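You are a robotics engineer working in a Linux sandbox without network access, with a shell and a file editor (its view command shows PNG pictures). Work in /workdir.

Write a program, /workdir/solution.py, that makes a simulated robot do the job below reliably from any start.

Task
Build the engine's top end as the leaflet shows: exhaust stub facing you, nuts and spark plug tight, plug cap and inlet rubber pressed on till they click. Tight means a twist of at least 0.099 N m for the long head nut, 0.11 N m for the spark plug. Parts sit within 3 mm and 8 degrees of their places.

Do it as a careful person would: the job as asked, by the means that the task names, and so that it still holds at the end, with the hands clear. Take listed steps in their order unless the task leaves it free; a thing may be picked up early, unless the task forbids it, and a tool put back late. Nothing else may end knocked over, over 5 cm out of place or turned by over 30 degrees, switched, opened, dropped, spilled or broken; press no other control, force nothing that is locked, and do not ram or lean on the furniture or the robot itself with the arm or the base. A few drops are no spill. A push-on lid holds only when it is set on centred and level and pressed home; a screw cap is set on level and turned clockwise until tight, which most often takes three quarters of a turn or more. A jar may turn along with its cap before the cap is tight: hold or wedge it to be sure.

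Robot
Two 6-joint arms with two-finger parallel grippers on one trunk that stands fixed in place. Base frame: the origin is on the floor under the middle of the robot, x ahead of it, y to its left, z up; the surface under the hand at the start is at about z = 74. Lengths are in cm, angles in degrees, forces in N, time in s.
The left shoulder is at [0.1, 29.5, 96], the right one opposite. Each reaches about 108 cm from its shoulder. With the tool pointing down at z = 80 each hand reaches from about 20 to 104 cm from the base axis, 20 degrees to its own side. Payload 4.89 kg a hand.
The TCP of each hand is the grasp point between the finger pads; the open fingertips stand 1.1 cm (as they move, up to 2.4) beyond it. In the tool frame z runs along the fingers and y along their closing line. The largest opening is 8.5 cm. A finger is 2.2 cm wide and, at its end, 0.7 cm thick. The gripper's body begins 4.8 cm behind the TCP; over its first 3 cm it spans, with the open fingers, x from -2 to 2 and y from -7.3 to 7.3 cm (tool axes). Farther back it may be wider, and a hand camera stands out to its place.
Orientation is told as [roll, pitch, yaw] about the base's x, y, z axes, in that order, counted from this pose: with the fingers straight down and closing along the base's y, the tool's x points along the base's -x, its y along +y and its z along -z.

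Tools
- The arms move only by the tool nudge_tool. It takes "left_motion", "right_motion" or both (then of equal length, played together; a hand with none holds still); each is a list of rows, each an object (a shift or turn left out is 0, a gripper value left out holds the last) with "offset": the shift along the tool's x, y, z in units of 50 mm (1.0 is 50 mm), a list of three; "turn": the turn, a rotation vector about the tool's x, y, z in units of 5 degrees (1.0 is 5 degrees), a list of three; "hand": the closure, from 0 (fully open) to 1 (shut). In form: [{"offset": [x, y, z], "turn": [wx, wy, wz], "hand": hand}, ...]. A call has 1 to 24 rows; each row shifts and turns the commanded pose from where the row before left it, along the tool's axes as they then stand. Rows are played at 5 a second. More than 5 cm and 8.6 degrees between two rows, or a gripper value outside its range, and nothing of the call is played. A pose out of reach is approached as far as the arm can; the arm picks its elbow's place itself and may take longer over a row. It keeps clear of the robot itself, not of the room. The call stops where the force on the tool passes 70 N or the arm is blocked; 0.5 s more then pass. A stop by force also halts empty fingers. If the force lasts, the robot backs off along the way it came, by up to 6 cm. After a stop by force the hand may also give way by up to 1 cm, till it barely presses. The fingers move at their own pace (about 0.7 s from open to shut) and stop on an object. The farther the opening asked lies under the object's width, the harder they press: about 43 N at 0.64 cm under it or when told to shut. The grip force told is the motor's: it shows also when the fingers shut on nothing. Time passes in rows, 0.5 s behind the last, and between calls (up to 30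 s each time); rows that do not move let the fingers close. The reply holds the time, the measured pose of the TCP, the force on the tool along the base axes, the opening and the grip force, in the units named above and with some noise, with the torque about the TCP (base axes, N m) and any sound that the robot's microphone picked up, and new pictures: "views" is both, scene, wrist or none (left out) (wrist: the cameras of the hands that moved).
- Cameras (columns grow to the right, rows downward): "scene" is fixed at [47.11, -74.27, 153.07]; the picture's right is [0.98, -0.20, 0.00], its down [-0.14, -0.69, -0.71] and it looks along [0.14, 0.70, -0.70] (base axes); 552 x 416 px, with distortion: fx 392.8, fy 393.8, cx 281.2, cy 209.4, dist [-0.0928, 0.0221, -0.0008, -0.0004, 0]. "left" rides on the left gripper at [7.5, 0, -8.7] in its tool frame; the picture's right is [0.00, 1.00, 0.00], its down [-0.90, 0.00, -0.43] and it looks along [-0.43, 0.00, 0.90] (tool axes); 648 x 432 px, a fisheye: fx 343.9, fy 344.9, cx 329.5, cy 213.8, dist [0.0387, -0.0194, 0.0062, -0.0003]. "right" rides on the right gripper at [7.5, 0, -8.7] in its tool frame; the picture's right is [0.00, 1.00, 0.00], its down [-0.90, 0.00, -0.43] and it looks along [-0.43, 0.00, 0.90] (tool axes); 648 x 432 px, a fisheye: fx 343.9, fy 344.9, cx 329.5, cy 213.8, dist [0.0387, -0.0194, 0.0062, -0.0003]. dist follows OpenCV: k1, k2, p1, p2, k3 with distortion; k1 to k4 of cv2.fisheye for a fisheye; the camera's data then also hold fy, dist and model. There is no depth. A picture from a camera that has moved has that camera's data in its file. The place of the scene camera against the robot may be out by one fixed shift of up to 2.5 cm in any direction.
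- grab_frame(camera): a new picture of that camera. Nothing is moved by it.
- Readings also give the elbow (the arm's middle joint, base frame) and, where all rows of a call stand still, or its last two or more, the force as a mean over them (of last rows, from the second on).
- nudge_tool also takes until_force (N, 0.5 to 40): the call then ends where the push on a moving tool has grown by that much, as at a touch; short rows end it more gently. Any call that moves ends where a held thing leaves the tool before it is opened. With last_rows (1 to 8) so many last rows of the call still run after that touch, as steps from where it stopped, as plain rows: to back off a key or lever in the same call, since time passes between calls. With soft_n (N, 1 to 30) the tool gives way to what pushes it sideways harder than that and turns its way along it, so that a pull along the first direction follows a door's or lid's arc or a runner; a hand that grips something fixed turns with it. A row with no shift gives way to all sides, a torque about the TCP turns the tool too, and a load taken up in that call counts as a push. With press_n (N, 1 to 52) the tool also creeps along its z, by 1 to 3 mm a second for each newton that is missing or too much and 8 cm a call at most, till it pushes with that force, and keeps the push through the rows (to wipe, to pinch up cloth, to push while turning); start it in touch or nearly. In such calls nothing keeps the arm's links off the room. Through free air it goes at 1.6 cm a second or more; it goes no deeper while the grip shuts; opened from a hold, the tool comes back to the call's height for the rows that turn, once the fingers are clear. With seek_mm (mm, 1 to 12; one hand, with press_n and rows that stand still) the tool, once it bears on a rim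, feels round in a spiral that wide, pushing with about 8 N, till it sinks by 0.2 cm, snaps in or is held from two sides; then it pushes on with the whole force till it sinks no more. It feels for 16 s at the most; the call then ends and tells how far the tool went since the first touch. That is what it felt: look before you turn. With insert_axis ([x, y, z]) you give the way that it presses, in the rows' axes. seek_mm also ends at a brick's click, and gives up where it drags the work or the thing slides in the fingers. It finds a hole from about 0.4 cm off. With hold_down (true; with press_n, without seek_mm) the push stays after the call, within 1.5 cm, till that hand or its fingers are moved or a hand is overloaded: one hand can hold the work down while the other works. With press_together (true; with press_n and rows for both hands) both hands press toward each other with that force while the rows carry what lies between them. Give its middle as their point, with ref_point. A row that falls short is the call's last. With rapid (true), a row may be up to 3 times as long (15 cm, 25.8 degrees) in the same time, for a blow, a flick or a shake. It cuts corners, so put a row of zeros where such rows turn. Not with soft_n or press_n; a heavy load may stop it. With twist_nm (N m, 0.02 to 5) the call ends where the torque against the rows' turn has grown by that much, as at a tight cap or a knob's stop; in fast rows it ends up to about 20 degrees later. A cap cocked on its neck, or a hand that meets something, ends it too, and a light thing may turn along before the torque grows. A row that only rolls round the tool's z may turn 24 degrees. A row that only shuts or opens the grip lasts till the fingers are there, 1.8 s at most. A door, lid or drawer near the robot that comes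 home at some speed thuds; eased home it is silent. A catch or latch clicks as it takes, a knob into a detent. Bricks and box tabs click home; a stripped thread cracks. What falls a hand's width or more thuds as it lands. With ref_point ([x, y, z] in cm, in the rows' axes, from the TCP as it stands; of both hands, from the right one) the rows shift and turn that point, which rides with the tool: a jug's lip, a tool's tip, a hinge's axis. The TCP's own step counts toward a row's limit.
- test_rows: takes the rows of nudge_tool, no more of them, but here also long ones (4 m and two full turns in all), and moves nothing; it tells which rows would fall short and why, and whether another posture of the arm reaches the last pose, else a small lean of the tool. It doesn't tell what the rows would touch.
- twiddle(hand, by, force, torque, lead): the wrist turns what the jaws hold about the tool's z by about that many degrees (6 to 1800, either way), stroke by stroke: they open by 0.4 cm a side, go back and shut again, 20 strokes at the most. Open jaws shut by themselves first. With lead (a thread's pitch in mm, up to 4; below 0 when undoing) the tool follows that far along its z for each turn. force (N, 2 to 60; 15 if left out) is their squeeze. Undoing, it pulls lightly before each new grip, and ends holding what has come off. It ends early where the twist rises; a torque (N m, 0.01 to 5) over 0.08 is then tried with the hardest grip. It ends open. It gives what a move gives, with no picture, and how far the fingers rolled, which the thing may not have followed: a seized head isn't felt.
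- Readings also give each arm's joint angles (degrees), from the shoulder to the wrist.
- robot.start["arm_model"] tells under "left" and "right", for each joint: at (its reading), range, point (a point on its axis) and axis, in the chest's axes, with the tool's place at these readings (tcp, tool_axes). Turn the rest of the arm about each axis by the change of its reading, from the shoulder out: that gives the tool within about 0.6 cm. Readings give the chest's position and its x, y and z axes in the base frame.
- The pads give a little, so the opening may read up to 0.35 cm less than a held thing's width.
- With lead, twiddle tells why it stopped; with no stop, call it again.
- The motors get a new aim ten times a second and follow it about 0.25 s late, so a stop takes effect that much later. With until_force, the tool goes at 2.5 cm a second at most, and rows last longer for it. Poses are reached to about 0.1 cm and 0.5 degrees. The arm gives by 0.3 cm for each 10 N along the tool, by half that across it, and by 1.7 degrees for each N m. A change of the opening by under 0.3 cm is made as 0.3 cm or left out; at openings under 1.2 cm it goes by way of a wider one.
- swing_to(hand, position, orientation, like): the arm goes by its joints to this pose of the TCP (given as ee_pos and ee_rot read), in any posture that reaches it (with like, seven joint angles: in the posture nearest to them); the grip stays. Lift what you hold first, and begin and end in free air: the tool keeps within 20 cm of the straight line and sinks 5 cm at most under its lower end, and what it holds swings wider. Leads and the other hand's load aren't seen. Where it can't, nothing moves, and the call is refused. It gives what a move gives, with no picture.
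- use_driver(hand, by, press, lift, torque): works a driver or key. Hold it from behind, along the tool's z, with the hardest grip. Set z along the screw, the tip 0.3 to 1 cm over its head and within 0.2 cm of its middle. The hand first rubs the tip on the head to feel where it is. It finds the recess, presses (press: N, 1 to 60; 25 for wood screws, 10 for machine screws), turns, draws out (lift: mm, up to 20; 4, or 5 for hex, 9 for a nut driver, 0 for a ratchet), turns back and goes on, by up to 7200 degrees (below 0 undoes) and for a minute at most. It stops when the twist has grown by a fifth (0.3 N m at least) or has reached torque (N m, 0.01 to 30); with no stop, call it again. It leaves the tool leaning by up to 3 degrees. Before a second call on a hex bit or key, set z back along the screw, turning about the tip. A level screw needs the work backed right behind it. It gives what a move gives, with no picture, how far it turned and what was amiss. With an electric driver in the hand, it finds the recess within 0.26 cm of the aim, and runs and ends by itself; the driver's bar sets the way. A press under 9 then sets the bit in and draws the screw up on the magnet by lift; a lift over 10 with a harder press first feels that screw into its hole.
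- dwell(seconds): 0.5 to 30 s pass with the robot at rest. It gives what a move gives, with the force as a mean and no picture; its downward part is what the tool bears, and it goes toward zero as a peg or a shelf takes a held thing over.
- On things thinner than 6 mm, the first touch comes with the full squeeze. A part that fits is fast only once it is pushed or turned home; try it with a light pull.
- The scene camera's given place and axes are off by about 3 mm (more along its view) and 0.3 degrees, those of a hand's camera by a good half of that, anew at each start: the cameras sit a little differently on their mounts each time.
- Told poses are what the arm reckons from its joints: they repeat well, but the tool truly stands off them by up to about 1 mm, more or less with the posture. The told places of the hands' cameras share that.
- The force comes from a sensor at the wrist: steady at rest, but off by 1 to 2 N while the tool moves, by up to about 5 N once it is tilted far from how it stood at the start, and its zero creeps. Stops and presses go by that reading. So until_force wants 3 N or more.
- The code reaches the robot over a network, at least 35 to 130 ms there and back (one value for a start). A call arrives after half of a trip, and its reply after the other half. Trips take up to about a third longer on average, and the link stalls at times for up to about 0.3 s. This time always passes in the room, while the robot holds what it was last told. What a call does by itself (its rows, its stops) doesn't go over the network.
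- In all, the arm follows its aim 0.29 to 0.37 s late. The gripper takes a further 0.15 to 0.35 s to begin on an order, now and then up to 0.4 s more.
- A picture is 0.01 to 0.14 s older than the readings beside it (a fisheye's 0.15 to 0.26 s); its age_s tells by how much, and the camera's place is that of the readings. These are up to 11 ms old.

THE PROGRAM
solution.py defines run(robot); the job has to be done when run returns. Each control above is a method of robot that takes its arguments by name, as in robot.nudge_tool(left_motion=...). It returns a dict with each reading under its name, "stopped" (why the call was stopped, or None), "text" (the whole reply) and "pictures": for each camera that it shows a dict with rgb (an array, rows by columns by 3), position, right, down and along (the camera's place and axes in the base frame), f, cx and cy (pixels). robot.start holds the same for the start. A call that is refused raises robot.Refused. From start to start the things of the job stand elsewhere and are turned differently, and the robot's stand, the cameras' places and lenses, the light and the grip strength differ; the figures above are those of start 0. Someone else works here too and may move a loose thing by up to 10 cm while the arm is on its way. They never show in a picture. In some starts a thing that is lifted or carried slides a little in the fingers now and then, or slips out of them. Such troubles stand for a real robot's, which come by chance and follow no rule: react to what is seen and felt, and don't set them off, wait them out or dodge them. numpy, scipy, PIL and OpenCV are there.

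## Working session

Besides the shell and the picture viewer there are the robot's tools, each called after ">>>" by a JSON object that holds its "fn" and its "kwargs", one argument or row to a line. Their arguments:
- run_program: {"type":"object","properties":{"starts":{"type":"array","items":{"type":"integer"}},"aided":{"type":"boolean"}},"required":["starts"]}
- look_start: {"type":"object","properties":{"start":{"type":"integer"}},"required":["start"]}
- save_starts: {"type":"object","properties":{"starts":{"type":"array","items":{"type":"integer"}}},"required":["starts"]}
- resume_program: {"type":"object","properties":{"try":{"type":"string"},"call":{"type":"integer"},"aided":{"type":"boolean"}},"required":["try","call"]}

Start 0 reads:
time: 0.0
left_ee_pos: [46.76, 7.66, 116.58]
left_ee_rot: [-0.1, -0.1, -0.1]
left_contact_force: [0.0, 0.0, 0.0]
left_wrist_torque: [0.0, 0.0, 0.0]
left_width: 8.53
left_grasp_force: 0.2
left_joint angles: [25.6, 3.2, 0.0, 83.4, 86.8, 90.0, 25.4]
left_elbow: [7.9, 40.3, 138.4]
right_ee_pos: [45.18, -33.05, 116.08]
right_ee_rot: [0.0, -0.1, 0.0]
right_contact_force: [0.0, 0.0, 0.0]
right_wrist_torque: [0.0, 0.0, 0.0]
right_width: 8.53
right_grasp_force: 0.1
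right_joint angles: [-6.6, -15.3, 0.0, 100.5, 85.3, 90.0, -6.6]
right_elbow: [-4.99, -40.01, 137.0]
chest position: [0.01, 0.0, 96.0]
chest axes: [[1.0, 0.0, 0.0], [0.0, 1.0, 0.0], [0.0, 0.0, 1.0]]
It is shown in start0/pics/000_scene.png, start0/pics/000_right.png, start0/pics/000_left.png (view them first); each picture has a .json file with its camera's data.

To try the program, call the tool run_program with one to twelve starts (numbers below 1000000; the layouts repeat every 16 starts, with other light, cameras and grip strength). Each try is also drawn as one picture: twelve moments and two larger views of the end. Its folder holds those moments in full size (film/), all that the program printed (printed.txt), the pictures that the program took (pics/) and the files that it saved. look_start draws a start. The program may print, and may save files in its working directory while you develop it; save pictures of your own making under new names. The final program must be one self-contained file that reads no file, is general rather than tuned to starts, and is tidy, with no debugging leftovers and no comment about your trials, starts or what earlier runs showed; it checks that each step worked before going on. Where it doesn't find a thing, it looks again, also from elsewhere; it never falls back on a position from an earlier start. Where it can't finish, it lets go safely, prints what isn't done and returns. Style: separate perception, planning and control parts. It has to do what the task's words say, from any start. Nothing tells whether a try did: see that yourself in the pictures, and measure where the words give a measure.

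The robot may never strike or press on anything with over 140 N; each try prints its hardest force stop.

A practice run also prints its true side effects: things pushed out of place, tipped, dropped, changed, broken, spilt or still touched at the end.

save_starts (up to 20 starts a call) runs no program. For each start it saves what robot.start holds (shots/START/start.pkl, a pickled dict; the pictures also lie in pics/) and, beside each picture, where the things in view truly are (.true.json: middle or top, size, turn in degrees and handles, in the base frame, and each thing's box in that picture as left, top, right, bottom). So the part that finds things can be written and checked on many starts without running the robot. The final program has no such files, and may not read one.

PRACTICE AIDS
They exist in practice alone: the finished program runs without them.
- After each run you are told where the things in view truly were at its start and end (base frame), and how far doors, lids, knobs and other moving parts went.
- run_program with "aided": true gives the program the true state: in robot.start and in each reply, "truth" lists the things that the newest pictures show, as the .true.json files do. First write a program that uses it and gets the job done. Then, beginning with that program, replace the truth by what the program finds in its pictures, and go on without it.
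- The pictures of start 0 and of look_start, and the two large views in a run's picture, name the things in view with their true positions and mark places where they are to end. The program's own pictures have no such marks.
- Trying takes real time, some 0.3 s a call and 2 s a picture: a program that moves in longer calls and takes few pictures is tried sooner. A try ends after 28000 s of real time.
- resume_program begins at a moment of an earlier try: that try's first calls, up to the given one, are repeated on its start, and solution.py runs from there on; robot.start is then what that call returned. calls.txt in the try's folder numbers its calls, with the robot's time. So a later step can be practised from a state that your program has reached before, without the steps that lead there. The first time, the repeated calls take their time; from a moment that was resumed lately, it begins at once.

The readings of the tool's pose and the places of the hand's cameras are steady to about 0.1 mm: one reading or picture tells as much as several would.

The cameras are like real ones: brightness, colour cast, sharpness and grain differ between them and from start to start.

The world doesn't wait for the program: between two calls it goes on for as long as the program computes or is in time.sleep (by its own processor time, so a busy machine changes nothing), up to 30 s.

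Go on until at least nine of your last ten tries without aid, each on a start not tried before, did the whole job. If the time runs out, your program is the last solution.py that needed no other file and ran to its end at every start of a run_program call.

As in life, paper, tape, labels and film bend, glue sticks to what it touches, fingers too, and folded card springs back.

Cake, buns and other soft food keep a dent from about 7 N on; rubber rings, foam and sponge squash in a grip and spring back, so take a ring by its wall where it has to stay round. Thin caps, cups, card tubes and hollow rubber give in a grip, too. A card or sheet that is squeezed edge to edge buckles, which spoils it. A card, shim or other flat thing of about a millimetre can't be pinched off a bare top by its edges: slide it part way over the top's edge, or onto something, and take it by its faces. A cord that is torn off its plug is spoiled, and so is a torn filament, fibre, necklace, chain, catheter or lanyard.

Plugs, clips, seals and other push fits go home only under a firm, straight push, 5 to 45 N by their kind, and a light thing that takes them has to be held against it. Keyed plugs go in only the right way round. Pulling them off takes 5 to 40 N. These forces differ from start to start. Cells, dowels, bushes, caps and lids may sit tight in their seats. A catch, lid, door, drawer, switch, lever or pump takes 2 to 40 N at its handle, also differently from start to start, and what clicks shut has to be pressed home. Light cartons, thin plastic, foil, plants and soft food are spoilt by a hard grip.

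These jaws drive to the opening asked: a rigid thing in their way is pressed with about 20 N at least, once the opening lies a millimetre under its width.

```bash
cd /workdir; ls -laR . | head -50; cat start0/pics/*.json; nproc; free -g; python3 -c "import cv2, scipy, numpy; print(cv2.__version__, scipy.__version__, numpy.__version__)"; pip list 2>/dev/null
```

```text
.:
total 16
drwxr-xr-x  4 agent agent 4096 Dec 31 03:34 .
drwxr-xr-x 22 root  root  4096 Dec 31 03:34 ..
drwxr-xr-x  2 agent agent 4096 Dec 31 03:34 pics
drwxr-xr-x  3 agent agent 4096 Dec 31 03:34 start0

./pics:
total 8
drwxr-xr-x 2 agent agent 4096 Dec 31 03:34 .
drwxr-xr-x 4 agent agent 4096 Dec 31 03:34 ..

./start0:
total 12
drwxr-xr-x 3 agent agent 4096 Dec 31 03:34 .
drwxr-xr-x 4 agent agent 4096 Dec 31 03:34 ..
drwxr-xr-x 2 agent agent 4096 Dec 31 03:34 pics

./start0/pics:
total 1204
drwxr-xr-x 2 agent agent   4096 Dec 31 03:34 .
drwxr-xr-x 3 agent agent   4096 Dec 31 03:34 ..
-rw-r--r-- 1 agent agent    269 Jan  1  1970 000_left.json
-rw-r--r-- 1 agent agent 439657 Jan  1  1970 000_left.png
-rw-r--r-- 1 agent agent    272 Jan  1  1970 000_right.json
-rw-r--r-- 1 agent agent 364454 Jan  1  1970 000_right.png
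-rw-r--r-- 1 agent agent    275 Jan  1  1970 000_scene.json
-rw-r--r-- 1 agent agent 405138 Jan  1  1970 000_scene.png
{"position": [39.24, 7.59, 125.3], "right": [0.002, 1.0, -0.0008], "down": [0.9021, -0.0015, 0.4315], "along": [0.4315, -0.0016, -0.9021], "f": 343.9, "cx": 329.5, "cy": 213.8, "fy": 344.9, "dist": [0.0387, -0.0194, 0.0062, -0.0003], "model": "fisheye", "age_s": 0.199}{"position": [37.68, -33.16, 124.69], "right": [-0.0007, 1.0, -0.0001], "down": [0.9024, 0.0007, 0.4308], "along": [0.4308, 0.0003, -0.9024], "f": 343.9, "cx": 329.5, "cy": 213.8, "fy": 344.9, "dist": [0.0387, -0.0194, 0.0062, -0.0003], "model": "fisheye", "age_s": 0.189}{"position": [47.11, -74.27, 153.07], "right": [0.9793, -0.2026, 0.0], "down": [-0.1426, -0.6896, -0.71], "along": [0.1438, 0.6953, -0.7042], "f": 392.8, "cx": 281.2, "cy": 209.4, "fy": 393.8, "dist": [-0.0928, 0.0221, -0.0008, -0.0004, 0], "model": "radial", "age_s": 0.094}2
               total        used        free      shared  buff/cache   available
Mem:               3           0           3           0           0           3
Swap:              0           0           0
4.12.0 1.16.1 2.3.5
```

View /workdir/start0/pics/000_scene.png

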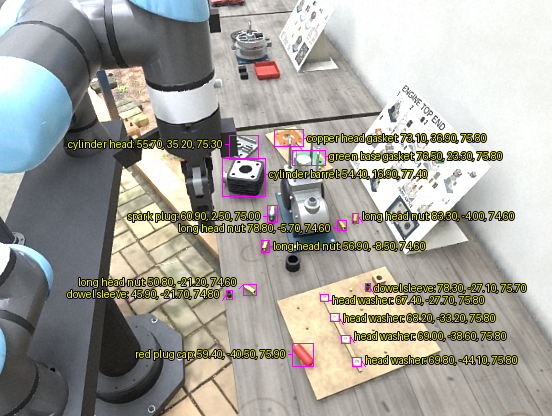

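View /workdir/start0/pics/000_right.png

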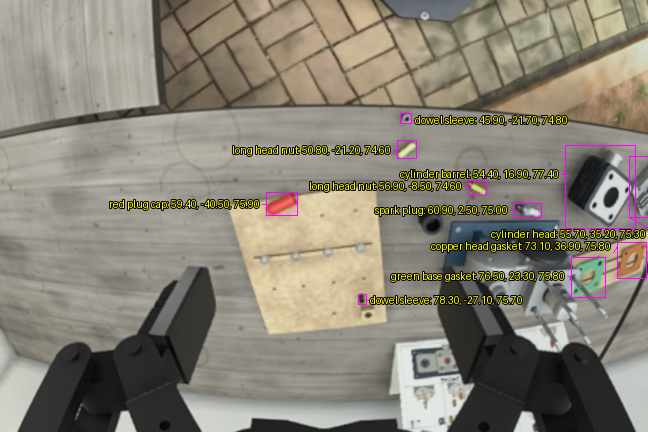

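View /workdir/start0/pics/000_left.png

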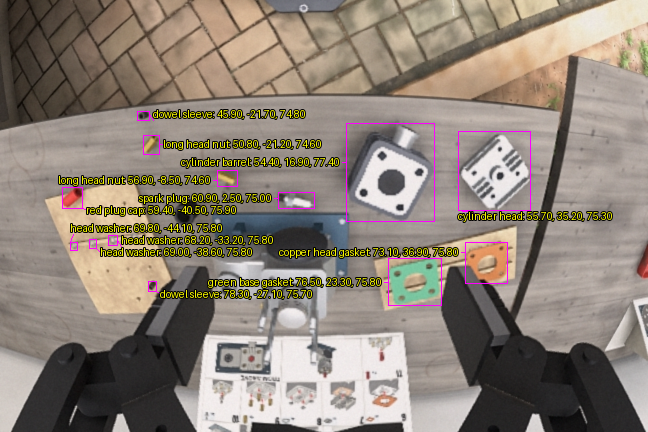

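>>> {"fn": "save_starts", "kwargs": {
  "starts": [0,1,2,3,4,5,6,7,8,9,10,11,12,13,14,15]
}}

```text
shots/0: start.pkl, pics/000_scene.true.json, pics/000_right.true.json, pics/000_left.true.json
shots/1: start.pkl, pics/000_scene.true.json, pics/000_right.true.json, pics/000_left.true.json
shots/2: start.pkl, pics/000_scene.true.json, pics/000_right.true.json, pics/000_left.true.json
shots/3: start.pkl, pics/000_scene.true.json, pics/000_right.true.json, pics/000_left.true.json
shots/4: start.pkl, pics/000_scene.true.json, pics/000_right.true.json, pics/000_left.true.json
shots/5: start.pkl, pics/000_scene.true.json, pics/000_right.true.json, pics/000_left.true.json
shots/6: start.pkl, pics/000_scene.true.json, pics/000_right.true.json, pics/000_left.true.json
shots/7: start.pkl, pics/000_scene.true.json, pics/000_right.true.json, pics/000_left.true.json
shots/8: start.pkl, pics/000_scene.true.json, pics/000_right.true.json, pics/000_left.true.json
shots/9: start.pkl, pics/000_scene.true.json, pics/000_right.true.json, pics/000_left.true.json
shots/10: start.pkl, pics/000_scene.true.json, pics/000_right.true.json, pics/000_left.true.json
shots/11: start.pkl, pics/000_scene.true.json, pics/000_right.true.json, pics/000_left.true.json
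shots/12: start.pkl, pics/000_scene.true.json, pics/000_right.true.json, pics/000_left.true.json
shots/13: start.pkl, pics/000_scene.true.json, pics/000_right.true.json, pics/000_left.true.json
shots/14: start.pkl, pics/000_scene.true.json, pics/000_right.true.json, pics/000_left.true.json
shots/15: start.pkl, pics/000_scene.true.json, pics/000_right.true.json, pics/000_left.true.json
```

>>> {"fn": "look_start", "kwargs": {
  "start": 1
}}

```text
time: 0.0
left_ee_pos: [54.54, 12.93, 115.27]
left_ee_rot: [0.0, 0.0, 0.0]
left_contact_force: [0.0, 0.0, 0.0]
left_wrist_torque: [0.0, 0.0, 0.0]
left_width: 8.5
left_grasp_force: 0.1
left_joint angles: [17.2, 7.8, 0.0, 80.2, 88.0, 90.0, 17.2]
left_elbow: [11.3, 39.59, 138.1]
right_ee_pos: [49.17, -26.94, 117.28]
right_ee_rot: [0.0, 0.0, 0.0]
right_contact_force: [0.0, 0.0, 0.0]
right_wrist_torque: [0.0, 0.0, 0.0]
right_width: 8.5
right_grasp_force: 0.1
right_joint angles: [2.2, -7.2, 0.0, 92.4, 85.2, 90.0, 2.2]
right_elbow: [0.58, -41.5, 138.21]
chest position: [-0.01, 0.01, 96.02]
chest axes: [[1.0, 0.0, 0.0], [0.0, 1.0, 0.0], [0.0, 0.0, 1.0]]
pictures: runs/002_start1/pics/000_scene.png, runs/002_start1/pics/000_right.png, runs/002_start1/pics/000_left.png
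```

```bash
cd /workdir; ls -R shots/0 runs; cat shots/0/pics/000_scene.true.json; echo; python3 -c "
import pickle
s=pickle.load(open('shots/0/start.pkl','rb'))
for k,v in s.items():
    if k=='pictures':
        for c,p in v.items(): print(c,{kk:(vv if kk!='rgb' else vv.shape) for kk,vv in p.items()})
    else: print(k,repr(v))
"
```

```text
runs:
002_start1

runs/002_start1:
pics

runs/002_start1/pics:
000_left.json
000_left.png
000_right.json
000_right.png
000_scene.json
000_scene.png

shots/0:
pics
start.pkl

shots/0/pics:
000_left.json
000_left.png
000_left.true.json
000_right.json
000_right.png
000_right.true.json
000_scene.json
000_scene.png
000_scene.true.json
{"time_s": 0.0, "things": [{"name": "green base gasket", "centre": [76.5, 23.3, 75.8], "size": [8.8, 8.8, 0.2], "yaw": -76.0, "tilt": 0, "foot_top_z": [75.7, 75.9], "box": [292, 150, 325, 165]}, {"name": "copper head gasket", "centre": [73.1, 36.9, 75.8], "size": [8.0, 8.0, 0.2], "yaw": -76.0, "tilt": 0, "foot_top_z": [75.7, 75.9], "box": [274, 129, 303, 146]}, {"name": "cylinder barrel", "centre": [54.4, 16.9, 77.4], "size": [9.6, 12.1, 6.8], "yaw": -113.0, "tilt": 0, "foot_top_z": [74.0, 80.8], "box": [222, 158, 265, 196]}, {"name": "cylinder head", "centre": [55.7, 35.2, 75.3], "size": [9.6, 9.6, 2.6], "yaw": 46.0, "tilt": 0, "foot_top_z": [74.0, 76.6], "box": [229, 135, 258, 159]}, {"name": "dowel sleeve", "centre": [78.3, -27.1, 75.7], "size": [1.2, 1.2, 1.6], "yaw": 19.0, "tilt": 0, "foot_top_z": [74.9, 76.5], "box": [365, 283, 370, 291]}, {"name": "dowel sleeve", "centre": [45.9, -21.7, 74.8], "size": [1.2, 1.2, 1.6], "yaw": 155.0, "tilt": 0, "foot_top_z": [74.0, 75.6], "box": [226, 290, 232, 299]}, {"name": "head washer", "centre": [67.4, -27.7, 75.8], "size": [1.8, 1.6, 0.2], "yaw": -82.0, "tilt":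 0, "foot_top_z": [75.7, 75.9], "box": [320, 294, 328, 301]}, {"name": "head washer", "centre": [68.2, -33.2, 75.8], "size": [1.8, 1.6, 0.2], "yaw": -82.0, "tilt": 0, "foot_top_z": [75.7, 75.9], "box": [330, 313, 339, 321]}, {"name": "head washer", "centre": [69.0, -38.6, 75.8], "size": [1.8, 1.6, 0.2], "yaw": -82.0, "tilt": 0, "foot_top_z": [75.7, 75.9], "box": [341, 335, 350, 343]}, {"name": "head washer", "centre": [69.8, -44.1, 75.8], "size": [1.8, 1.6, 0.2], "yaw": -82.0, "tilt": 0, "foot_top_z": [75.7, 75.9], "box": [352, 357, 361, 366]}, {"name": "long head nut", "centre": [50.8, -21.2, 74.6], "size": [1.3, 1.5, 2.8], "yaw": 38.0, "tilt": 90, "foot_top_z": [74.0, 75.3], "box": [243, 284, 256, 295]}, {"name": "long head nut", "centre": [78.8, -5.7, 74.6], "size": [1.3, 1.5, 2.8], "yaw": -177.0, "tilt": 90, "foot_top_z": [74.0, 75.3], "box": [337, 220, 346, 230]}, {"name": "long head nut", "centre": [56.9, -8.5, 74.6], "size": [1.3, 1.5, 2.8], "yaw": 151.0, "tilt": 90, "foot_top_z": [74.0, 75.3], "box": [261, 240, 269, 252]}, {"name": "long head nut", "centre": [83.3, -4.0, 74.6], "size": [1.3, 1.5, 2.8], "yaw": 151.0, "tilt": 90, "foot_top_z": [74.0, 75.3], "box": [352, 213, 358, 223]}, {"name": "spark plug", "centre": [60.9, 2.5, 75.0], "size": [2.1, 2.4, 5.9], "yaw": 165.0, "tilt": 90, "foot_top_z": [73.5, 76.6], "box": [267, 205, 277, 222]}, {"name": "red plug cap", "centre": [59.4, -40.5, 75.9], "size": [2.1, 2.1, 4.8], "yaw": -47.0, "tilt": 90, "foot_top_z": [74.9, 77.0], "box": [292, 343, 313, 366]}]}
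stopped None
text 'time: 0.0\nleft_ee_pos: [46.76, 7.66, 116.58]\nleft_ee_rot: [-0.1, -0.1, -0.1]\nleft_contact_force: [0.0, 0.0, 0.0]\nleft_wrist_torque: [0.0, 0.0, 0.0]\nleft_width: 8.53\nleft_grasp_force: 0.2\nleft_joint angles: [25.6, 3.2, 0.0, 83.4, 86.8, 90.0, 25.4]\nleft_elbow: [7.9, 40.3, 138.4]\nright_ee_pos: [45.18, -33.05, 116.08]\nright_ee_rot: [0.0, -0.1, 0.0]\nright_contact_force: [0.0, 0.0, 0.0]\nright_wrist_torque: [0.0, 0.0, 0.0]\nright_width: 8.53\nright_grasp_force: 0.1\nright_joint angles: [-6.6, -15.3, 0.0, 100.5, 85.3, 90.0, -6.6]\nright_elbow: [-4.99, -40.01, 137.0]\nchest position: [0.01, 0.0, 96.0]\nchest axes: [[1.0, 0.0, 0.0], [0.0, 1.0, 0.0], [0.0, 0.0, 1.0]]'
time 0.0
left_ee_pos [46.76, 7.66, 116.58]
left_ee_rot [-0.1, -0.1, -0.1]
left_contact_force [0.0, 0.0, 0.0]
left_wrist_torque [0.0, 0.0, 0.0]
left_width 8.53
left_grasp_force 0.2
left_joint angles [25.6, 3.2, 0.0, 83.4, 86.8, 90.0, 25.4]
left_elbow [7.9, 40.3, 138.4]
right_ee_pos [45.18, -33.05, 116.08]
right_ee_rot [0.0, -0.1, 0.0]
right_contact_force [0.0, 0.0, 0.0]
right_wrist_torque [0.0, 0.0, 0.0]
right_width 8.53
right_grasp_force 0.1
right_joint angles [-6.6, -15.3, 0.0, 100.5, 85.3, 90.0, -6.6]
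right_elbow [-4.99, -40.01, 137.0]
chest position [0.01, 0.0, 96.0]
chest axes [[1.0, 0.0, 0.0], [0.0, 1.0, 0.0], [0.0, 0.0, 1.0]]
scene {'position': array([ 47.11, -74.27, 153.07]), 'right': array([ 0.9793, -0.2026,  0.    ]), 'down': array([-0.1426, -0.6896, -0.71  ]), 'along': array([ 0.1438,  0.6953, -0.7042]), 'f': 392.8, 'cx': 281.2, 'cy': 209.4, 'fy': 393.8, 'dist': array([-0.0928,  0.0221, -0.0008, -0.0004,  0.    ]), 'model': 'radial', 'age_s': 0.094, 'rgb': (416, 552, 3)}
right {'position': array([ 37.68, -33.16, 124.69]), 'right': array([-7.e-04,  1.e+00, -1.e-04]), 'down': array([9.024e-01, 7.000e-04, 4.308e-01]), 'along': array([ 4.308e-01,  3.000e-04, -9.024e-01]), 'f': 343.9, 'cx': 329.5, 'cy': 213.8, 'fy': 344.9, 'dist': array([ 0.0387, -0.0194,  0.0062, -0.0003]), 'model': 'fisheye', 'age_s': 0.189, 'rgb': (432, 648, 3)}
left {'position': array([ 39.24,   7.59, 125.3 ]), 'right': array([ 2.e-03,  1.e+00, -8.e-04]), 'down': array([ 0.9021, -0.0015,  0.4315]), 'along': array([ 0.4315, -0.0016, -0.9021]), 'f': 343.9, 'cx': 329.5, 'cy': 213.8, 'fy': 344.9, 'dist': array([ 0.0387, -0.0194,  0.0062, -0.0003]), 'model': 'fisheye', 'age_s': 0.199, 'rgb': (432, 648, 3)}
arm_model {'left': {'at': [25.57, 3.25, 0.0, 83.38, 86.77, 90.0, 25.42], 'range': [[-170.0, 170.0], [-95.0, 112.0], [0.0, 0.0], [2.0, 164.0], [-66.0, 273.0], [-170.0, 170.0], [-175.0, 175.0]], 'point': [[6.0, 42.0, 0.0], [0.04, 29.55, 0.0], [0.04, 29.55, 0.0], [7.87, 40.33, 42.43], [43.17, 23.44, 44.74], [37.69, 11.98, 44.74], [46.73, 7.66, 34.76]], 'axis': [[0.0, 0.0, -1.0], [0.4316, 0.9021, 0.0], [0.0, 0.0, 0.0], [0.4316, 0.9021, 0.0], [-0.4316, -0.9021, 0.0], [0.902, -0.4316, 0.0025], [-0.0022, 0.0011, 1.0]], 'slides': [False, False, False, False, False, False, False], 'tcp': [46.76, 7.64, 20.56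], 'tool_axes': [[-1.0, 0.0026, -0.0022], [0.0026, 1.0, -0.0011], [0.0022, -0.0011, -1.0]]}, 'right': {'at': [-6.59, -15.29, 0.0, 100.5, 85.29, 90.02, -6.6], 'range': [[-170.0, 170.0], [-95.0, 112.0], [0.0, 0.0], [2.0, 164.0], [-66.0, 273.0], [-170.0, 170.0], [-175.0, 175.0]], 'point': [[6.0, -42.0, 0.0], [7.58, -28.29, 0.0], [7.58, -28.29, 0.0], [-5.05, -40.02, 41.0], [33.76, -44.5, 44.27], [35.21, -31.89, 44.27], [45.16, -33.04, 34.28]], 'axis': [[0.0, 0.0, 1.0], [0.1148, 0.9934, 0.0], [0.0, 0.0, 0.0], [0.1148, 0.9934, 0.0], [-0.1148, -0.9934, 0.0], [-0.9934, 0.1148, -0.0014], [0.0014, -0.0005, -1.0]], 'slides': [False, False, False, False, False, False, False], 'tcp': [45.18, -33.05, 20.08], 'tool_axes': [[-1.0, -0.0001, -0.0014], [-0.0001, 1.0, -0.0005], [0.0014, -0.0005, -1.0]]}}
```

View /workdir/runs/002_start1/pics/000_scene.png

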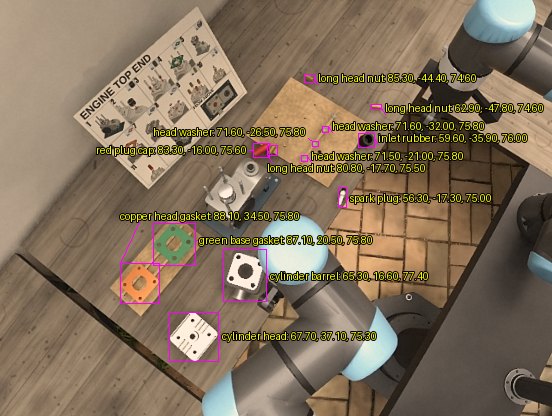

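```bash
cd /workdir; mkdir -p v; cat > mont.py <<'E'
import sys, numpy as np, cv2
def montage(ims, cols):
    h=max(i.shape[0] for i in ims); w=max(i.shape[1] for i in ims)
    rows=(len(ims)+cols-1)//cols
    out=np.zeros((rows*h,cols*w,3),np.uint8)
    for k,i in enumerate(ims):
        r,c=divmod(k,cols); out[r*h:r*h+i.shape[0],c*w:c*w+i.shape[1]]=i
    return out
if __name__=='__main__':
    cv2.imwrite(sys.argv[1], montage([cv2.imread(f) for f in sys.argv[3:]], int(sys.argv[2])))
E
python3 mont.py v/sc0.png 3 shots/{0,1,2,3,4,5,6,7,8}/pics/000_scene.png
python3 mont.py v/sc1.png 3 shots/{9,10,11,12,13,14,15}/pics/000_scene.png
python3 - <<'E'
import pickle,json
for s in range(16):
    d=pickle.load(open(f'shots/{s}/start.pkl','rb'))
    print(s,d['left_ee_pos'],d['right_ee_pos'],d['chest position'],[(c,p['rgb'].shape,p['f'],p.get('model')) for c,p in d['pictures'].items()], d['pictures']['scene']['position'])
E
```

```text
0 [46.76, 7.66, 116.58] [45.18, -33.05, 116.08] [0.01, 0.0, 96.0] [('scene', (416, 552, 3), 392.8, 'radial'), ('right', (432, 648, 3), 343.9, 'fisheye'), ('left', (432, 648, 3), 343.9, 'fisheye')] [ 47.11 -74.27 153.07]
1 [54.54, 12.93, 115.27] [49.17, -26.94, 117.28] [-0.01, 0.01, 96.02] [('scene', (416, 552, 3), 413.9, 'radial'), ('right', (432, 648, 3), 343.9, 'fisheye'), ('left', (432, 648, 3), 343.9, 'fisheye')] [ 50.82  20.48 187.54]
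2 [46.6, 8.75, 118.81] [43.58, -35.23, 119.22] [-0.01, -0.01, 96.0] [('scene', (416, 552, 3), 388.2, 'radial'), ('right', (432, 648, 3), 343.9, 'fisheye'), ('left', (432, 648, 3), 343.9, 'fisheye')] [ 31.54  69.94 144.64]
3 [52.6, 19.41, 116.43] [47.39, -29.99, 114.5] [0.0, 0.01, 95.99] [('scene', (416, 552, 3), 411.0, 'radial'), ('right', (432, 648, 3), 343.9, 'fisheye'), ('left', (432, 648, 3), 343.9, 'fisheye')] [ 57.28 -82.89 151.57]
4 [45.64, 12.89, 119.32] [60.65, -40.38, 109.53] [-0.01, -0.0, 95.99] [('scene', (416, 552, 3), 411.8, 'radial'), ('right', (432, 648, 3), 343.9, 'fisheye'), ('left', (432, 648, 3), 343.9, 'fisheye')] [ 41.05  21.71 185.29]
5 [52.32, 19.98, 114.38] [61.78, -31.24, 112.21] [0.02, -0.01, 96.0] [('scene', (416, 552, 3), 420.9, 'radial'), ('right', (432, 648, 3), 343.9, 'fisheye'), ('left', (432, 648, 3), 343.9, 'fisheye')] [ 60.2  -81.03 146.34]
6 [54.01, 15.19, 115.73] [61.46, -31.03, 115.75] [-0.01, -0.01, 95.99] [('scene', (416, 552, 3), 442.0, 'radial'), ('right', (432, 648, 3), 343.9, 'fisheye'), ('left', (432, 648, 3), 343.9, 'fisheye')] [  9.22 -69.02 125.55]
7 [45.69, 12.69, 117.68] [50.98, -23.31, 117.34] [0.0, -0.01, 95.99] [('scene', (416, 552, 3), 431.1, 'radial'), ('right', (432, 648, 3), 343.9, 'fisheye'), ('left', (432, 648, 3), 343.9, 'fisheye')] [ 20.06 -74.79 145.58]
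8 [54.24, 14.09, 115.27] [49.72, -25.87, 111.09] [0.01, 0.01, 95.98] [('scene', (416, 552, 3), 446.5, 'radial'), ('right', (432, 648, 3), 343.9, 'fisheye'), ('left', (432, 648, 3), 343.9, 'fisheye')] [ 30.91  64.42 153.99]
9 [55.2, 9.77, 112.96] [65.65, -39.88, 109.0] [0.01, -0.01, 95.99] [('scene', (416, 552, 3), 406.6, 'radial'), ('right', (432, 648, 3), 343.9, 'fisheye'), ('left', (432, 648, 3), 343.9, 'fisheye')] [ 47.33 -18.67 192.3 ]
10 [54.56, 12.84, 113.65] [50.23, -24.91, 115.93] [0.01, 0.02, 96.01] [('scene', (416, 552, 3), 386.8, 'radial'), ('right', (432, 648, 3), 343.9, 'fisheye'), ('left', (432, 648, 3), 343.9, 'fisheye')] [ 49.95 -77.96 155.77]
11 [53.49, 16.55, 109.26] [56.75, -27.26, 111.08] [-0.01, 0.01, 96.0] [('scene', (416, 552, 3), 512.1, 'radial'), ('right', (432, 648, 3), 343.9, 'fisheye'), ('left', (432, 648, 3), 343.9, 'fisheye')] [ 16.63  93.62 164.54]
12 [58.48, 15.72, 111.55] [64.06, -31.28, 112.12] [0.01, -0.01, 96.0] [('scene', (416, 552, 3), 480.4, 'radial'), ('right', (432, 648, 3), 343.9, 'fisheye'), ('left', (432, 648, 3), 343.9, 'fisheye')] [ 44.3   -1.38 187.11]
13 [52.84, 18.53, 112.0] [56.64, -38.53, 109.81] [-0.01, 0.01, 96.02] [('scene', (416, 552, 3), 382.3, 'radial'), ('right', (432, 648, 3), 343.9, 'fisheye'), ('left', (432, 648, 3), 343.9, 'fisheye')] [ 55.27 -59.72 167.25]
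14 [61.01, 12.56, 108.94] [61.06, -42.9, 112.33] [0.0, -0.03, 96.0] [('scene', (416, 552, 3), 399.8, 'radial'), ('right', (432, 648, 3), 343.9, 'fisheye'), ('left', (432, 648, 3), 343.9, 'fisheye')] [ 31.9  -18.39 193.06]
15 [52.82, 18.74, 117.65] [57.02, -26.75, 114.19] [-0.01, -0.01, 96.01] [('scene', (416, 552, 3), 397.1, 'radial'), ('right', (432, 648, 3), 343.9, 'fisheye'), ('left', (432, 648, 3), 343.9, 'fisheye')] [ 48.76  13.83 196.01]
```

View /workdir/v/sc0.png

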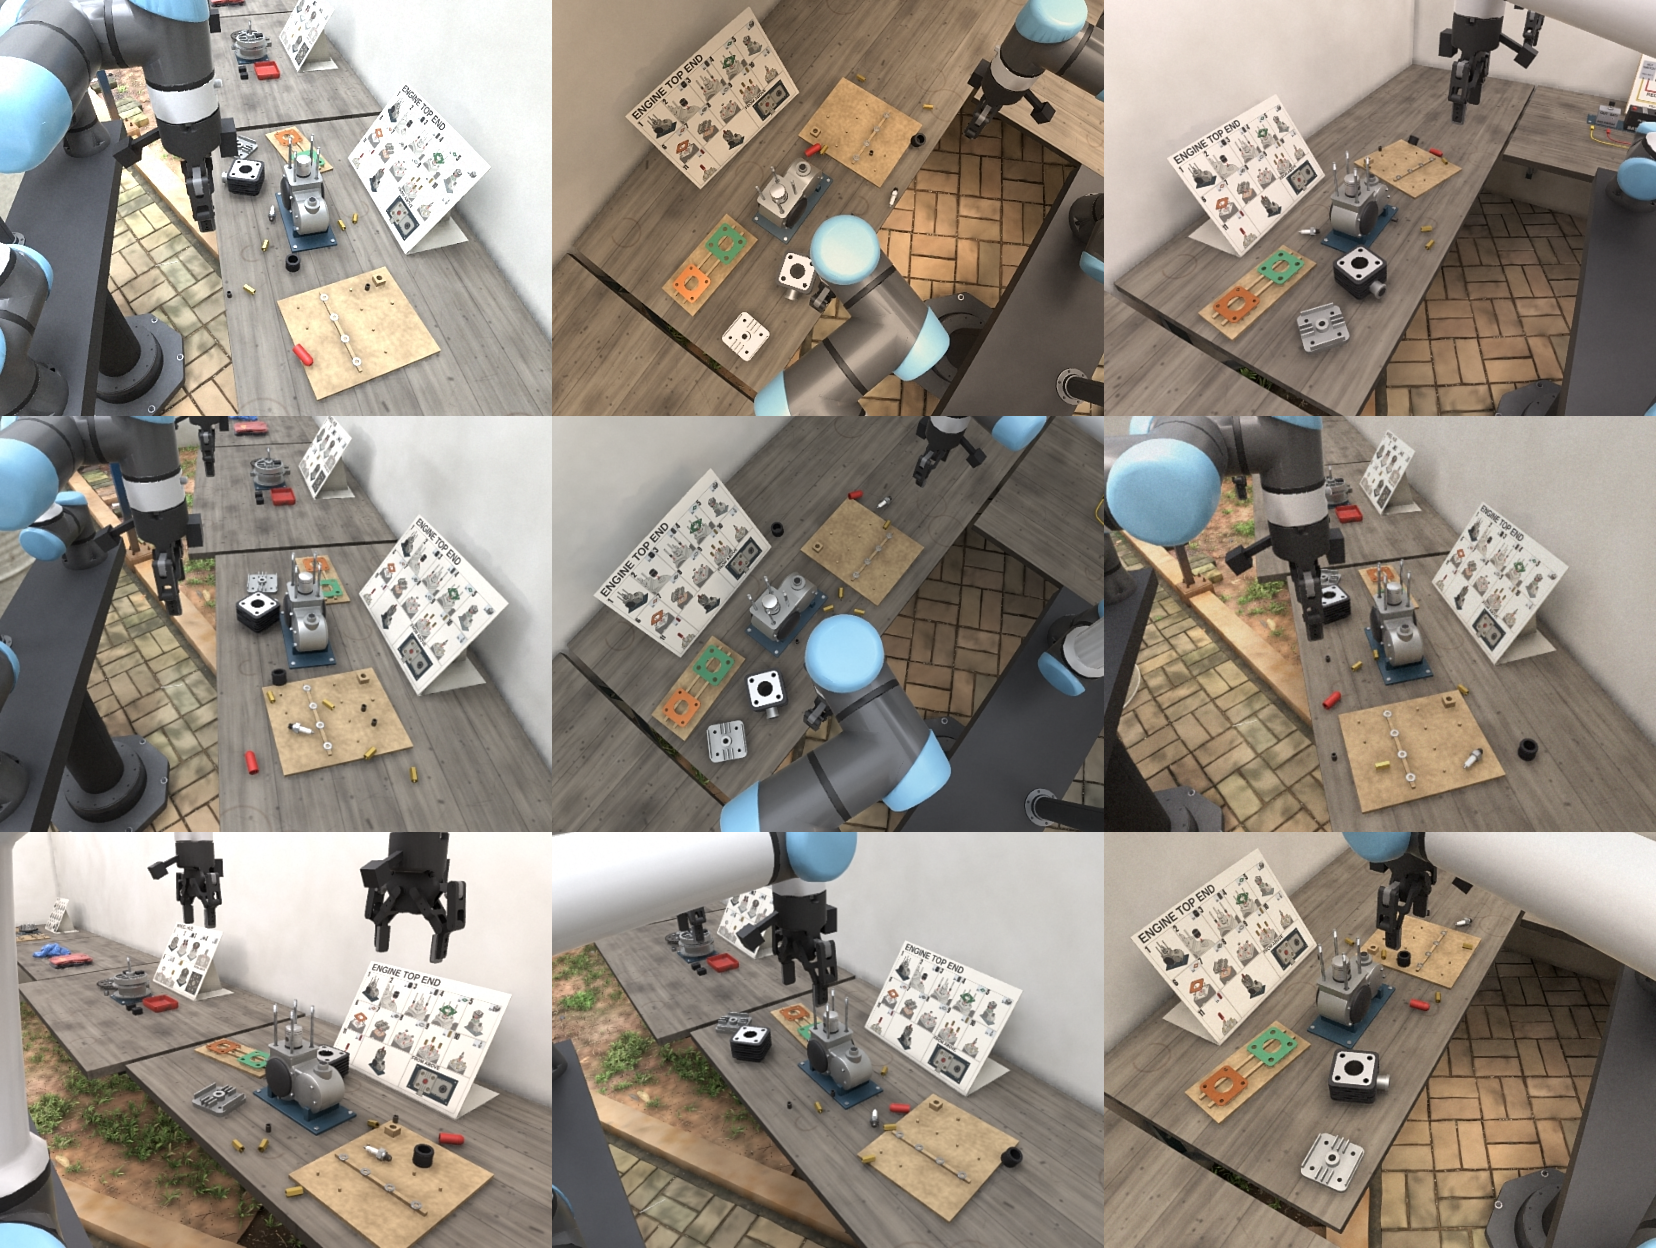

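View /workdir/v/sc1.png

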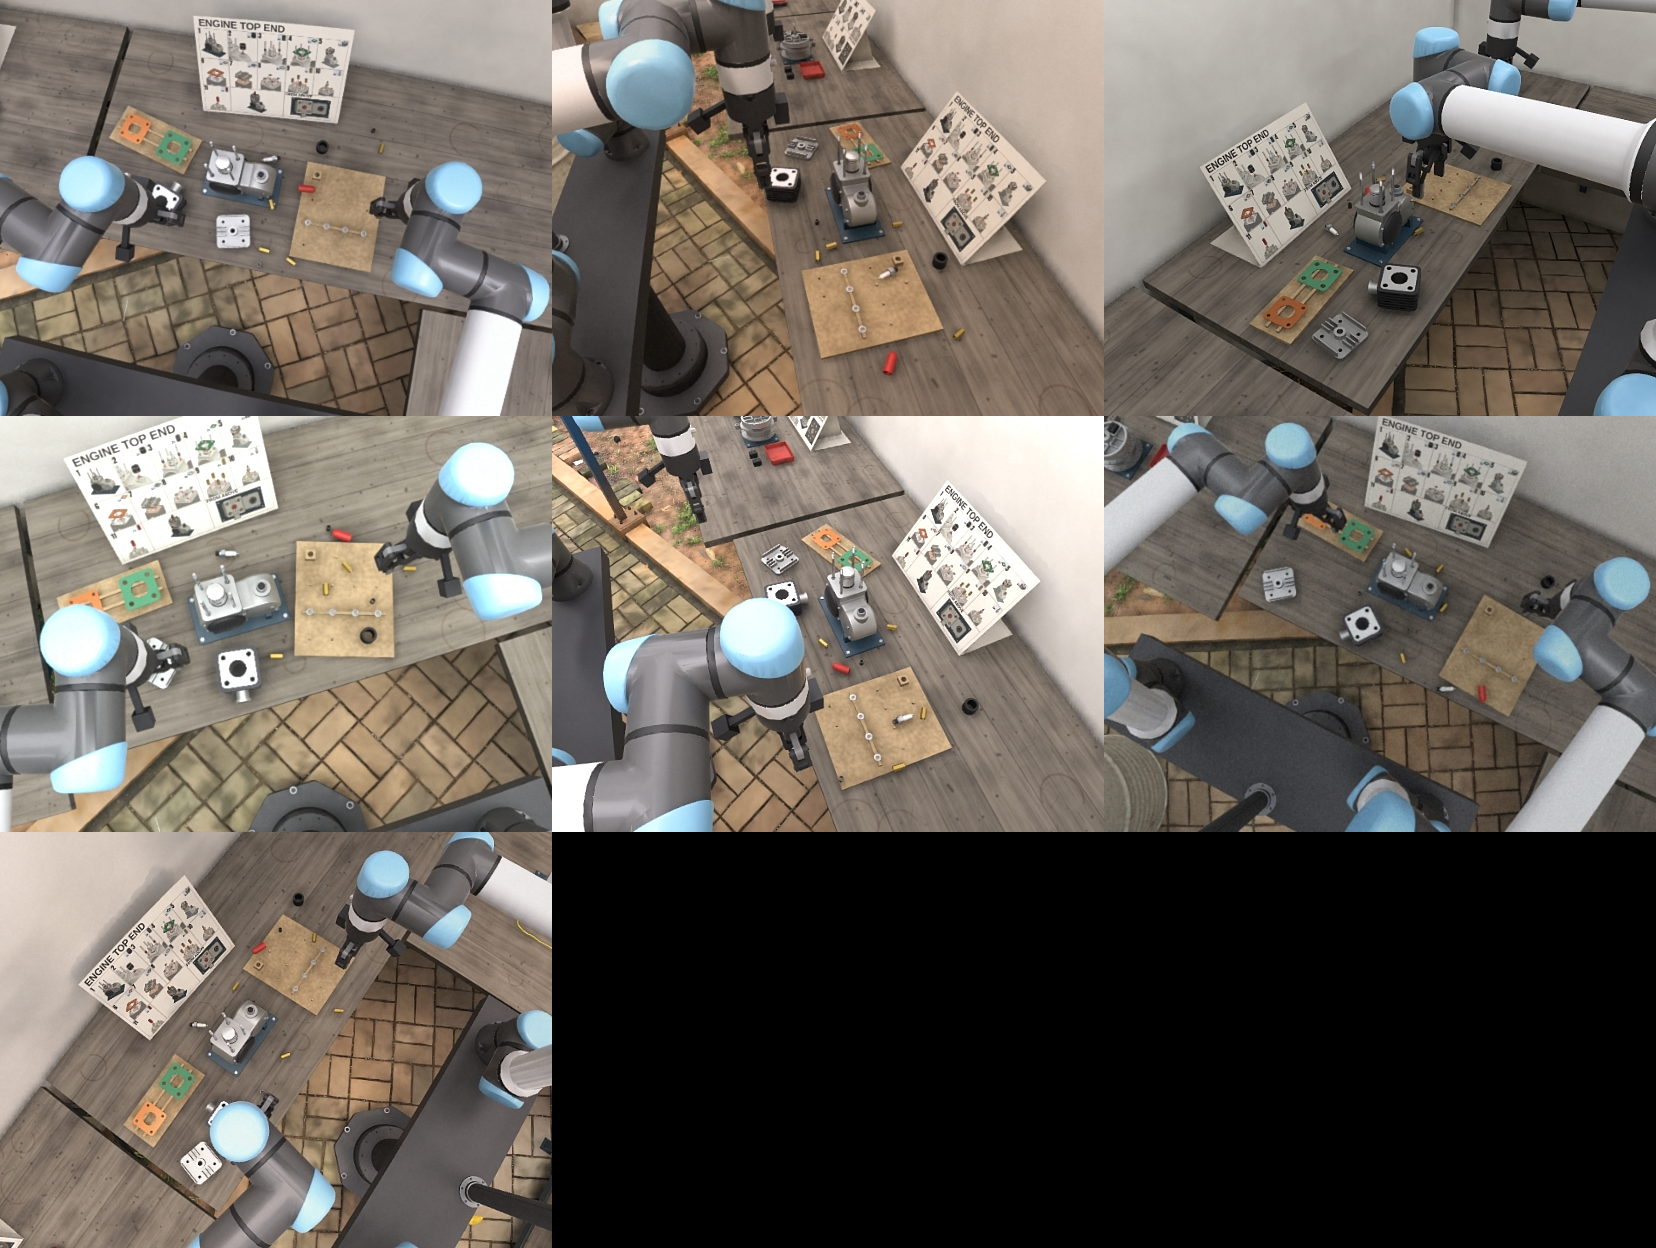

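```bash
cd /workdir; python3 - <<'E'
import json,collections
T=collections.defaultdict(list)
for s in range(16):
    seen={}
    for c in ('scene','left','right'):
        for t in json.load(open(f'shots/{s}/pics/000_{c}.true.json'))['things']:
            seen[(t['name'],tuple(t['centre']))]=t
    for (n,c),t in seen.items():
        T[n].append((s,c,t['yaw'],t['tilt'],t['size'],t['foot_top_z'],{k:v for k,v in t.items() if k not in('name','centre','size','yaw','tilt','foot_top_z','box')}))
for n,l in T.items():
    print(n,len(l),l[0][4])
    print('   ','; '.join(f"{x[0]}:{x[1][0]:.0f},{x[1][1]:.0f},{x[1][2]} y{x[2]:.0f} t{x[3]}{x[6] or ''}" for x in l))
E
```

```text
green base gasket 16 [8.8, 8.8, 0.2]
    0:76,23,75.8 y-76 t0; 1:87,20,75.8 y-94 t0; 2:84,24,75.8 y-97 t0; 3:85,19,75.8 y-87 t0; 4:80,24,75.8 y-86 t0; 5:91,23,75.8 y-88 t0; 6:74,24,75.8 y-79 t0; 7:81,21,75.8 y-94 t0; 8:84,20,75.8 y-101 t0; 9:81,22,75.8 y-105 t0; 10:86,24,75.8 y-82 t0; 11:80,23,75.8 y-87 t0; 12:86,22,75.8 y-85 t0; 13:95,20,75.8 y-68 t0; 14:73,11,75.8 y-95 t0; 15:83,22,75.8 y-90 t0
copper head gasket 16 [8.0, 8.0, 0.2]
    0:73,37,75.8 y-76 t0; 1:88,34,75.8 y-94 t0; 2:85,38,75.8 y-97 t0; 3:84,33,75.8 y-87 t0; 4:80,38,75.8 y-86 t0; 5:90,37,75.8 y-88 t0; 6:71,38,75.8 y-79 t0; 7:82,35,75.8 y-94 t0; 8:87,33,75.8 y-101 t0; 9:84,36,75.8 y-105 t0; 10:84,38,75.8 y-82 t0; 11:79,37,75.8 y-87 t0; 12:85,36,75.8 y-85 t0; 13:90,33,75.8 y-68 t0; 14:74,25,75.8 y-95 t0; 15:83,36,75.8 y-90 t0
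cylinder barrel 16 [9.6, 12.1, 6.8]
    0:54,17,77.4 y-113 t0; 1:65,17,77.4 y-162 t0; 2:63,18,77.4 y-108 t0; 3:63,9,77.4 y127 t0; 4:63,20,77.4 y-127 t0; 5:70,22,77.4 y-164 t0; 6:84,8,77.4 y-173 t0; 7:62,25,77.4 y132 t0; 8:61,19,77.4 y-69 t0; 9:64,20,77.4 y69 t0; 10:56,13,77.4 y160 t0; 11:60,18,77.4 y112 t0; 12:58,4,77.4 y-97 t0; 13:69,11,77.4 y84 t0; 14:47,-3,77.4 y-128 t0; 15:64,23,77.4 y90 t0
cylinder head 16 [9.6, 9.6, 2.6]
    0:56,35,75.3 y46 t0; 1:68,37,75.3 y176 t0; 2:65,33,75.3 y-42 t0; 3:65,26,75.3 y173 t0; 4:64,36,75.3 y-131 t0; 5:71,39,75.3 y-116 t0; 6:55,12,75.3 y106 t0; 7:63,42,75.3 y44 t0; 8:57,37,75.3 y5 t0; 9:59,-1,75.3 y-166 t0; 10:65,33,75.3 y-123 t0; 11:64,35,75.3 y-100 t0; 12:67,22,75.3 y45 t0; 13:72,30,75.3 y112 t0; 14:48,26,75.3 y37 t0; 15:62,38,75.3 y75 t0
dowel sleeve 32 [1.2, 1.2, 1.6]
    0:78,-27,75.7 y19 t0; 0:46,-22,74.8 y155 t0; 1:69,-25,75.7 y47 t0; 1:63,-6,74.8 y-151 t0; 2:67,-7,74.6 y90 t90; 2:89,-39,75.7 y-174 t0; 3:84,-28,75.7 y-100 t0; 3:85,-32,75.7 y0 t0; 4:63,-6,74.8 y108 t0; 4:67,4,74.8 y123 t0; 5:66,1,74.8 y141 t0; 5:63,-29,74.8 y-41 t0; 6:57,-4,74.8 y-112 t0; 6:79,-20,75.7 y146 t0; 7:68,-6,75.6 y-10 t0; 7:58,-3,74.8 y60 t0; 8:93,-13,74.8 y-99 t0; 8:75,-47,74.8 y-42 t0; 9:98,-37,74.8 y-133 t0; 9:51,-10,74.8 y-119 t0; 10:73,16,74.8 y-84 t0; 10:63,-3,74.8 y145 t0; 11:90,-7,74.8 y90 t0; 11:85,-38,74.8 y10 t0; 12:67,-32,75.7 y-155 t0; 12:88,-28,74.8 y137 t0; 13:65,-42,75.7 y-167 t0; 13:82,-15,74.8 y34 t0; 14:57,2,74.8 y-152 t0; 14:53,-16,74.8 y-54 t0; 15:59,10,74.8 y-26 t0; 15:85,-38,75.7 y74 t0
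head washer 60 [1.8, 1.6, 0.2]
    0:67,-28,75.8 y-82 t0; 0:68,-33,75.8 y-82 t0; 0:69,-39,75.8 y-82 t0; 0:70,-44,75.8 y-82 t0; 1:72,-21,75.8 y-90 t0; 1:72,-26,75.8 y-90 t0; 1:72,-32,75.8 y-90 t0; 1:72,-38,75.8 y-90 t0; 3:71,-20,75.8 y-84 t0; 3:72,-26,75.8 y-84 t0; 3:72,-31,75.8 y-84 t0; 3:73,-37,75.8 y-84 t0; 4:66,-22,75.8 y-90 t0; 4:66,-28,75.8 y-90 t0; 4:66,-33,75.8 y-90 t0; 4:66,-38,75.8 y-90 t0; 5:76,-22,75.8 y-90 t0; 5:76,-28,75.8 y-90 t0; 5:76,-33,75.8 y-90 t0; 5:76,-38,75.8 y-90 t0; 6:61,-22,75.8 y-90 t0; 6:61,-28,75.8 y-90 t0; 6:61,-33,75.8 y-90 t0; 6:61,-38,75.8 y-90 t0; 7:72,-27,75.8 y-81 t0; 7:73,-33,75.8 y-81 t0; 7:74,-38,75.8 y-81 t0; 7:75,-44,75.8 y-81 t0; 8:66,-22,75.8 y-90 t0; 8:66,-28,75.8 y-90 t0; 8:66,-33,75.8 y-90 t0; 8:66,-38,75.8 y-90 t0; 9:66,-22,75.8 y-90 t0; 9:66,-28,75.8 y-90 t0; 9:66,-33,75.8 y-90 t0; 9:66,-38,75.8 y-90 t0; 10:66,-22,75.8 y-90 t0; 10:66,-28,75.8 y-90 t0; 10:66,-33,75.8 y-90 t0; 10:66,-38,75.8 y-90 t0; 11:63,-22,75.8 y-92 t0; 11:63,-27,75.8 y-92 t0; 11:63,-33,75.8 y-92 t0; 11:63,-38,75.8 y-92 t0; 12:68,-17,75.8 y-108 t0; 12:67,-22,75.8 y-108 t0; 12:65,-27,75.8 y-108 t0; 12:63,-32,75.8 y-108 t0; 13:75,-24,75.8 y-92 t0; 13:75,-30,75.8 y-92 t0; 13:75,-35,75.8 y-92 t0; 13:74,-41,75.8 y-92 t0; 14:55,-35,75.8 y-95 t0; 14:54,-40,75.8 y-95 t0; 14:54,-46,75.8 y-95 t0; 14:53,-51,75.8 y-95 t0; 15:69,-23,75.8 y-90 t0; 15:69,-28,75.8 y-90 t0; 15:69,-34,75.8 y-90 t0; 15:69,-40,75.8 y-90 t0
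long head nut 62 [1.3, 1.5, 2.8]
    0:51,-21,74.6 y38 t90; 0:79,-6,74.6 y-177 t90; 0:57,-8,74.6 y151 t90; 0:83,-4,74.6 y151 t90; 1:63,-48,74.6 y-65 t90; 1:81,-18,75.5 y91 t90; 1:85,-44,74.6 y-93 t90; 2:54,-1,74.6 y-12 t90; 2:87,-27,75.5 y-117 t90; 2:65,-42,75.5 y37 t90; 2:57,-7,74.6 y123 t90; 3:76,-26,75.5 y40 t90; 3:82,-39,75.5 y-58 t90; 3:62,-22,75.5 y9 t90; 3:90,-45,74.6 y-16 t90; 4:69,-41,75.5 y179 t90; 4:66,-9,74.6 y149 t90; 4:66,-15,74.6 y-147 t90; 4:59,-14,74.6 y-70 t90; 5:78,-2,75.4 y-178 t90; 5:72,-34,75.5 y79 t90; 5:73,-4,74.6 y120 t90; 5:96,-19,74.6 y21 t90; 6:48,-6,74.6 y-7 t90; 6:75,-17,75.2 y90 t68; 6:52,-8,74.6 y-59 t90; 6:48,-22,74.6 y-116 t90; 7:62,-28,75.5 y-138 t90; 7:86,-6,74.6 y120 t90; 7:72,-24,75.5 y111 t90; 7:63,-8,74.6 y161 t90; 8:77,-22,75.5 y-165 t90; 8:89,-23,74.6 y-109 t90; 8:57,-14,74.6 y21 t90; 8:58,-36,75.5 y-85 t90; 9:56,-11,74.6 y172 t90; 9:69,-10,75.4 y-136 t90; 9:54,-19,74.6 y155 t90; 9:93,-40,74.6 y-101 t90; 10:87,-45,74.6 y112 t90; 10:85,-9,74.6 y85 t90; 10:61,-15,74.6 y-13 t90; 10:65,-12,74.6 y96 t90; 11:90,-23,74.6 y-44 t90; 11:84,-20,74.6 y-14 t90; 11:67,-6,74.6 y163 t90; 12:60,-6,74.6 y160 t90; 12:72,-44,74.6 y159 t90; 12:73,-22,75.5 y73 t90; 12:77,-29,75.5 y112 t90; 13:74,-5,74.6 y22 t90; 13:95,-8,74.6 y-126 t90; 13:78,-45,75.5 y-89 t90; 13:90,-35,75.5 y-42 t90; 14:64,-23,74.6 y-104 t90; 14:75,-17,74.6 y-108 t90; 14:75,-6,74.6 y-31 t90; 14:44,-18,74.6 y-52 t90; 15:74,-42,75.5 y19 t90; 15:60,-3,74.6 y143 t90; 15:54,-25,74.6 y118 t90; 15:86,-13,74.6 y179 t90
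spark plug 16 [2.1, 2.4, 5.9]
    0:61,2,75.0 y165 t90; 1:56,-17,75.0 y105 t90; 2:86,9,75.0 y31 t90; 3:68,-32,75.9 y-26 t90; 4:74,-48,75.0 y78 t90; 5:89,-38,75.9 y-150 t90; 6:67,-25,75.9 y99 t90; 7:72,-19,75.0 y138 t90; 8:63,-47,75.0 y53 t90; 9:83,-8,75.0 y109 t90; 10:77,-25,75.9 y-164 t90; 11:88,6,75.0 y161 t90; 12:89,-2,75.0 y-107 t90; 13:85,-34,75.9 y-2 t90; 14:42,-34,75.0 y-63 t90; 15:88,4,75.0 y-150 t90
red plug cap 16 [2.1, 2.1, 4.8]
    0:59,-40,75.9 y-47 t90; 1:83,-16,75.6 y147 t75; 2:70,-47,75.0 y-100 t89; 3:57,-38,75.0 y7 t89; 4:83,-44,75.5 y-108 t107; 5:65,-14,75.0 y-49 t89; 6:83,-31,75.0 y-49 t90; 7:79,-20,75.0 y138 t90; 8:60,-9,75.0 y-174 t90; 9:76,-20,75.9 y-180 t90; 10:70,-47,75.0 y145 t89; 11:89,-14,75.0 y122 t90; 12:85,-31,75.0 y53 t90; 13:76,-15,75.0 y136 t90; 14:45,-44,75.9 y-148 t90; 15:87,-28,75.9 y74 t90
inlet rubber 3 [3.6, 3.4, 3.0]
    1:60,-36,76.0 y-156 t18; 2:80,-50,76.2 y161 t30; 11:61,-50,75.5 y-54 t0
```

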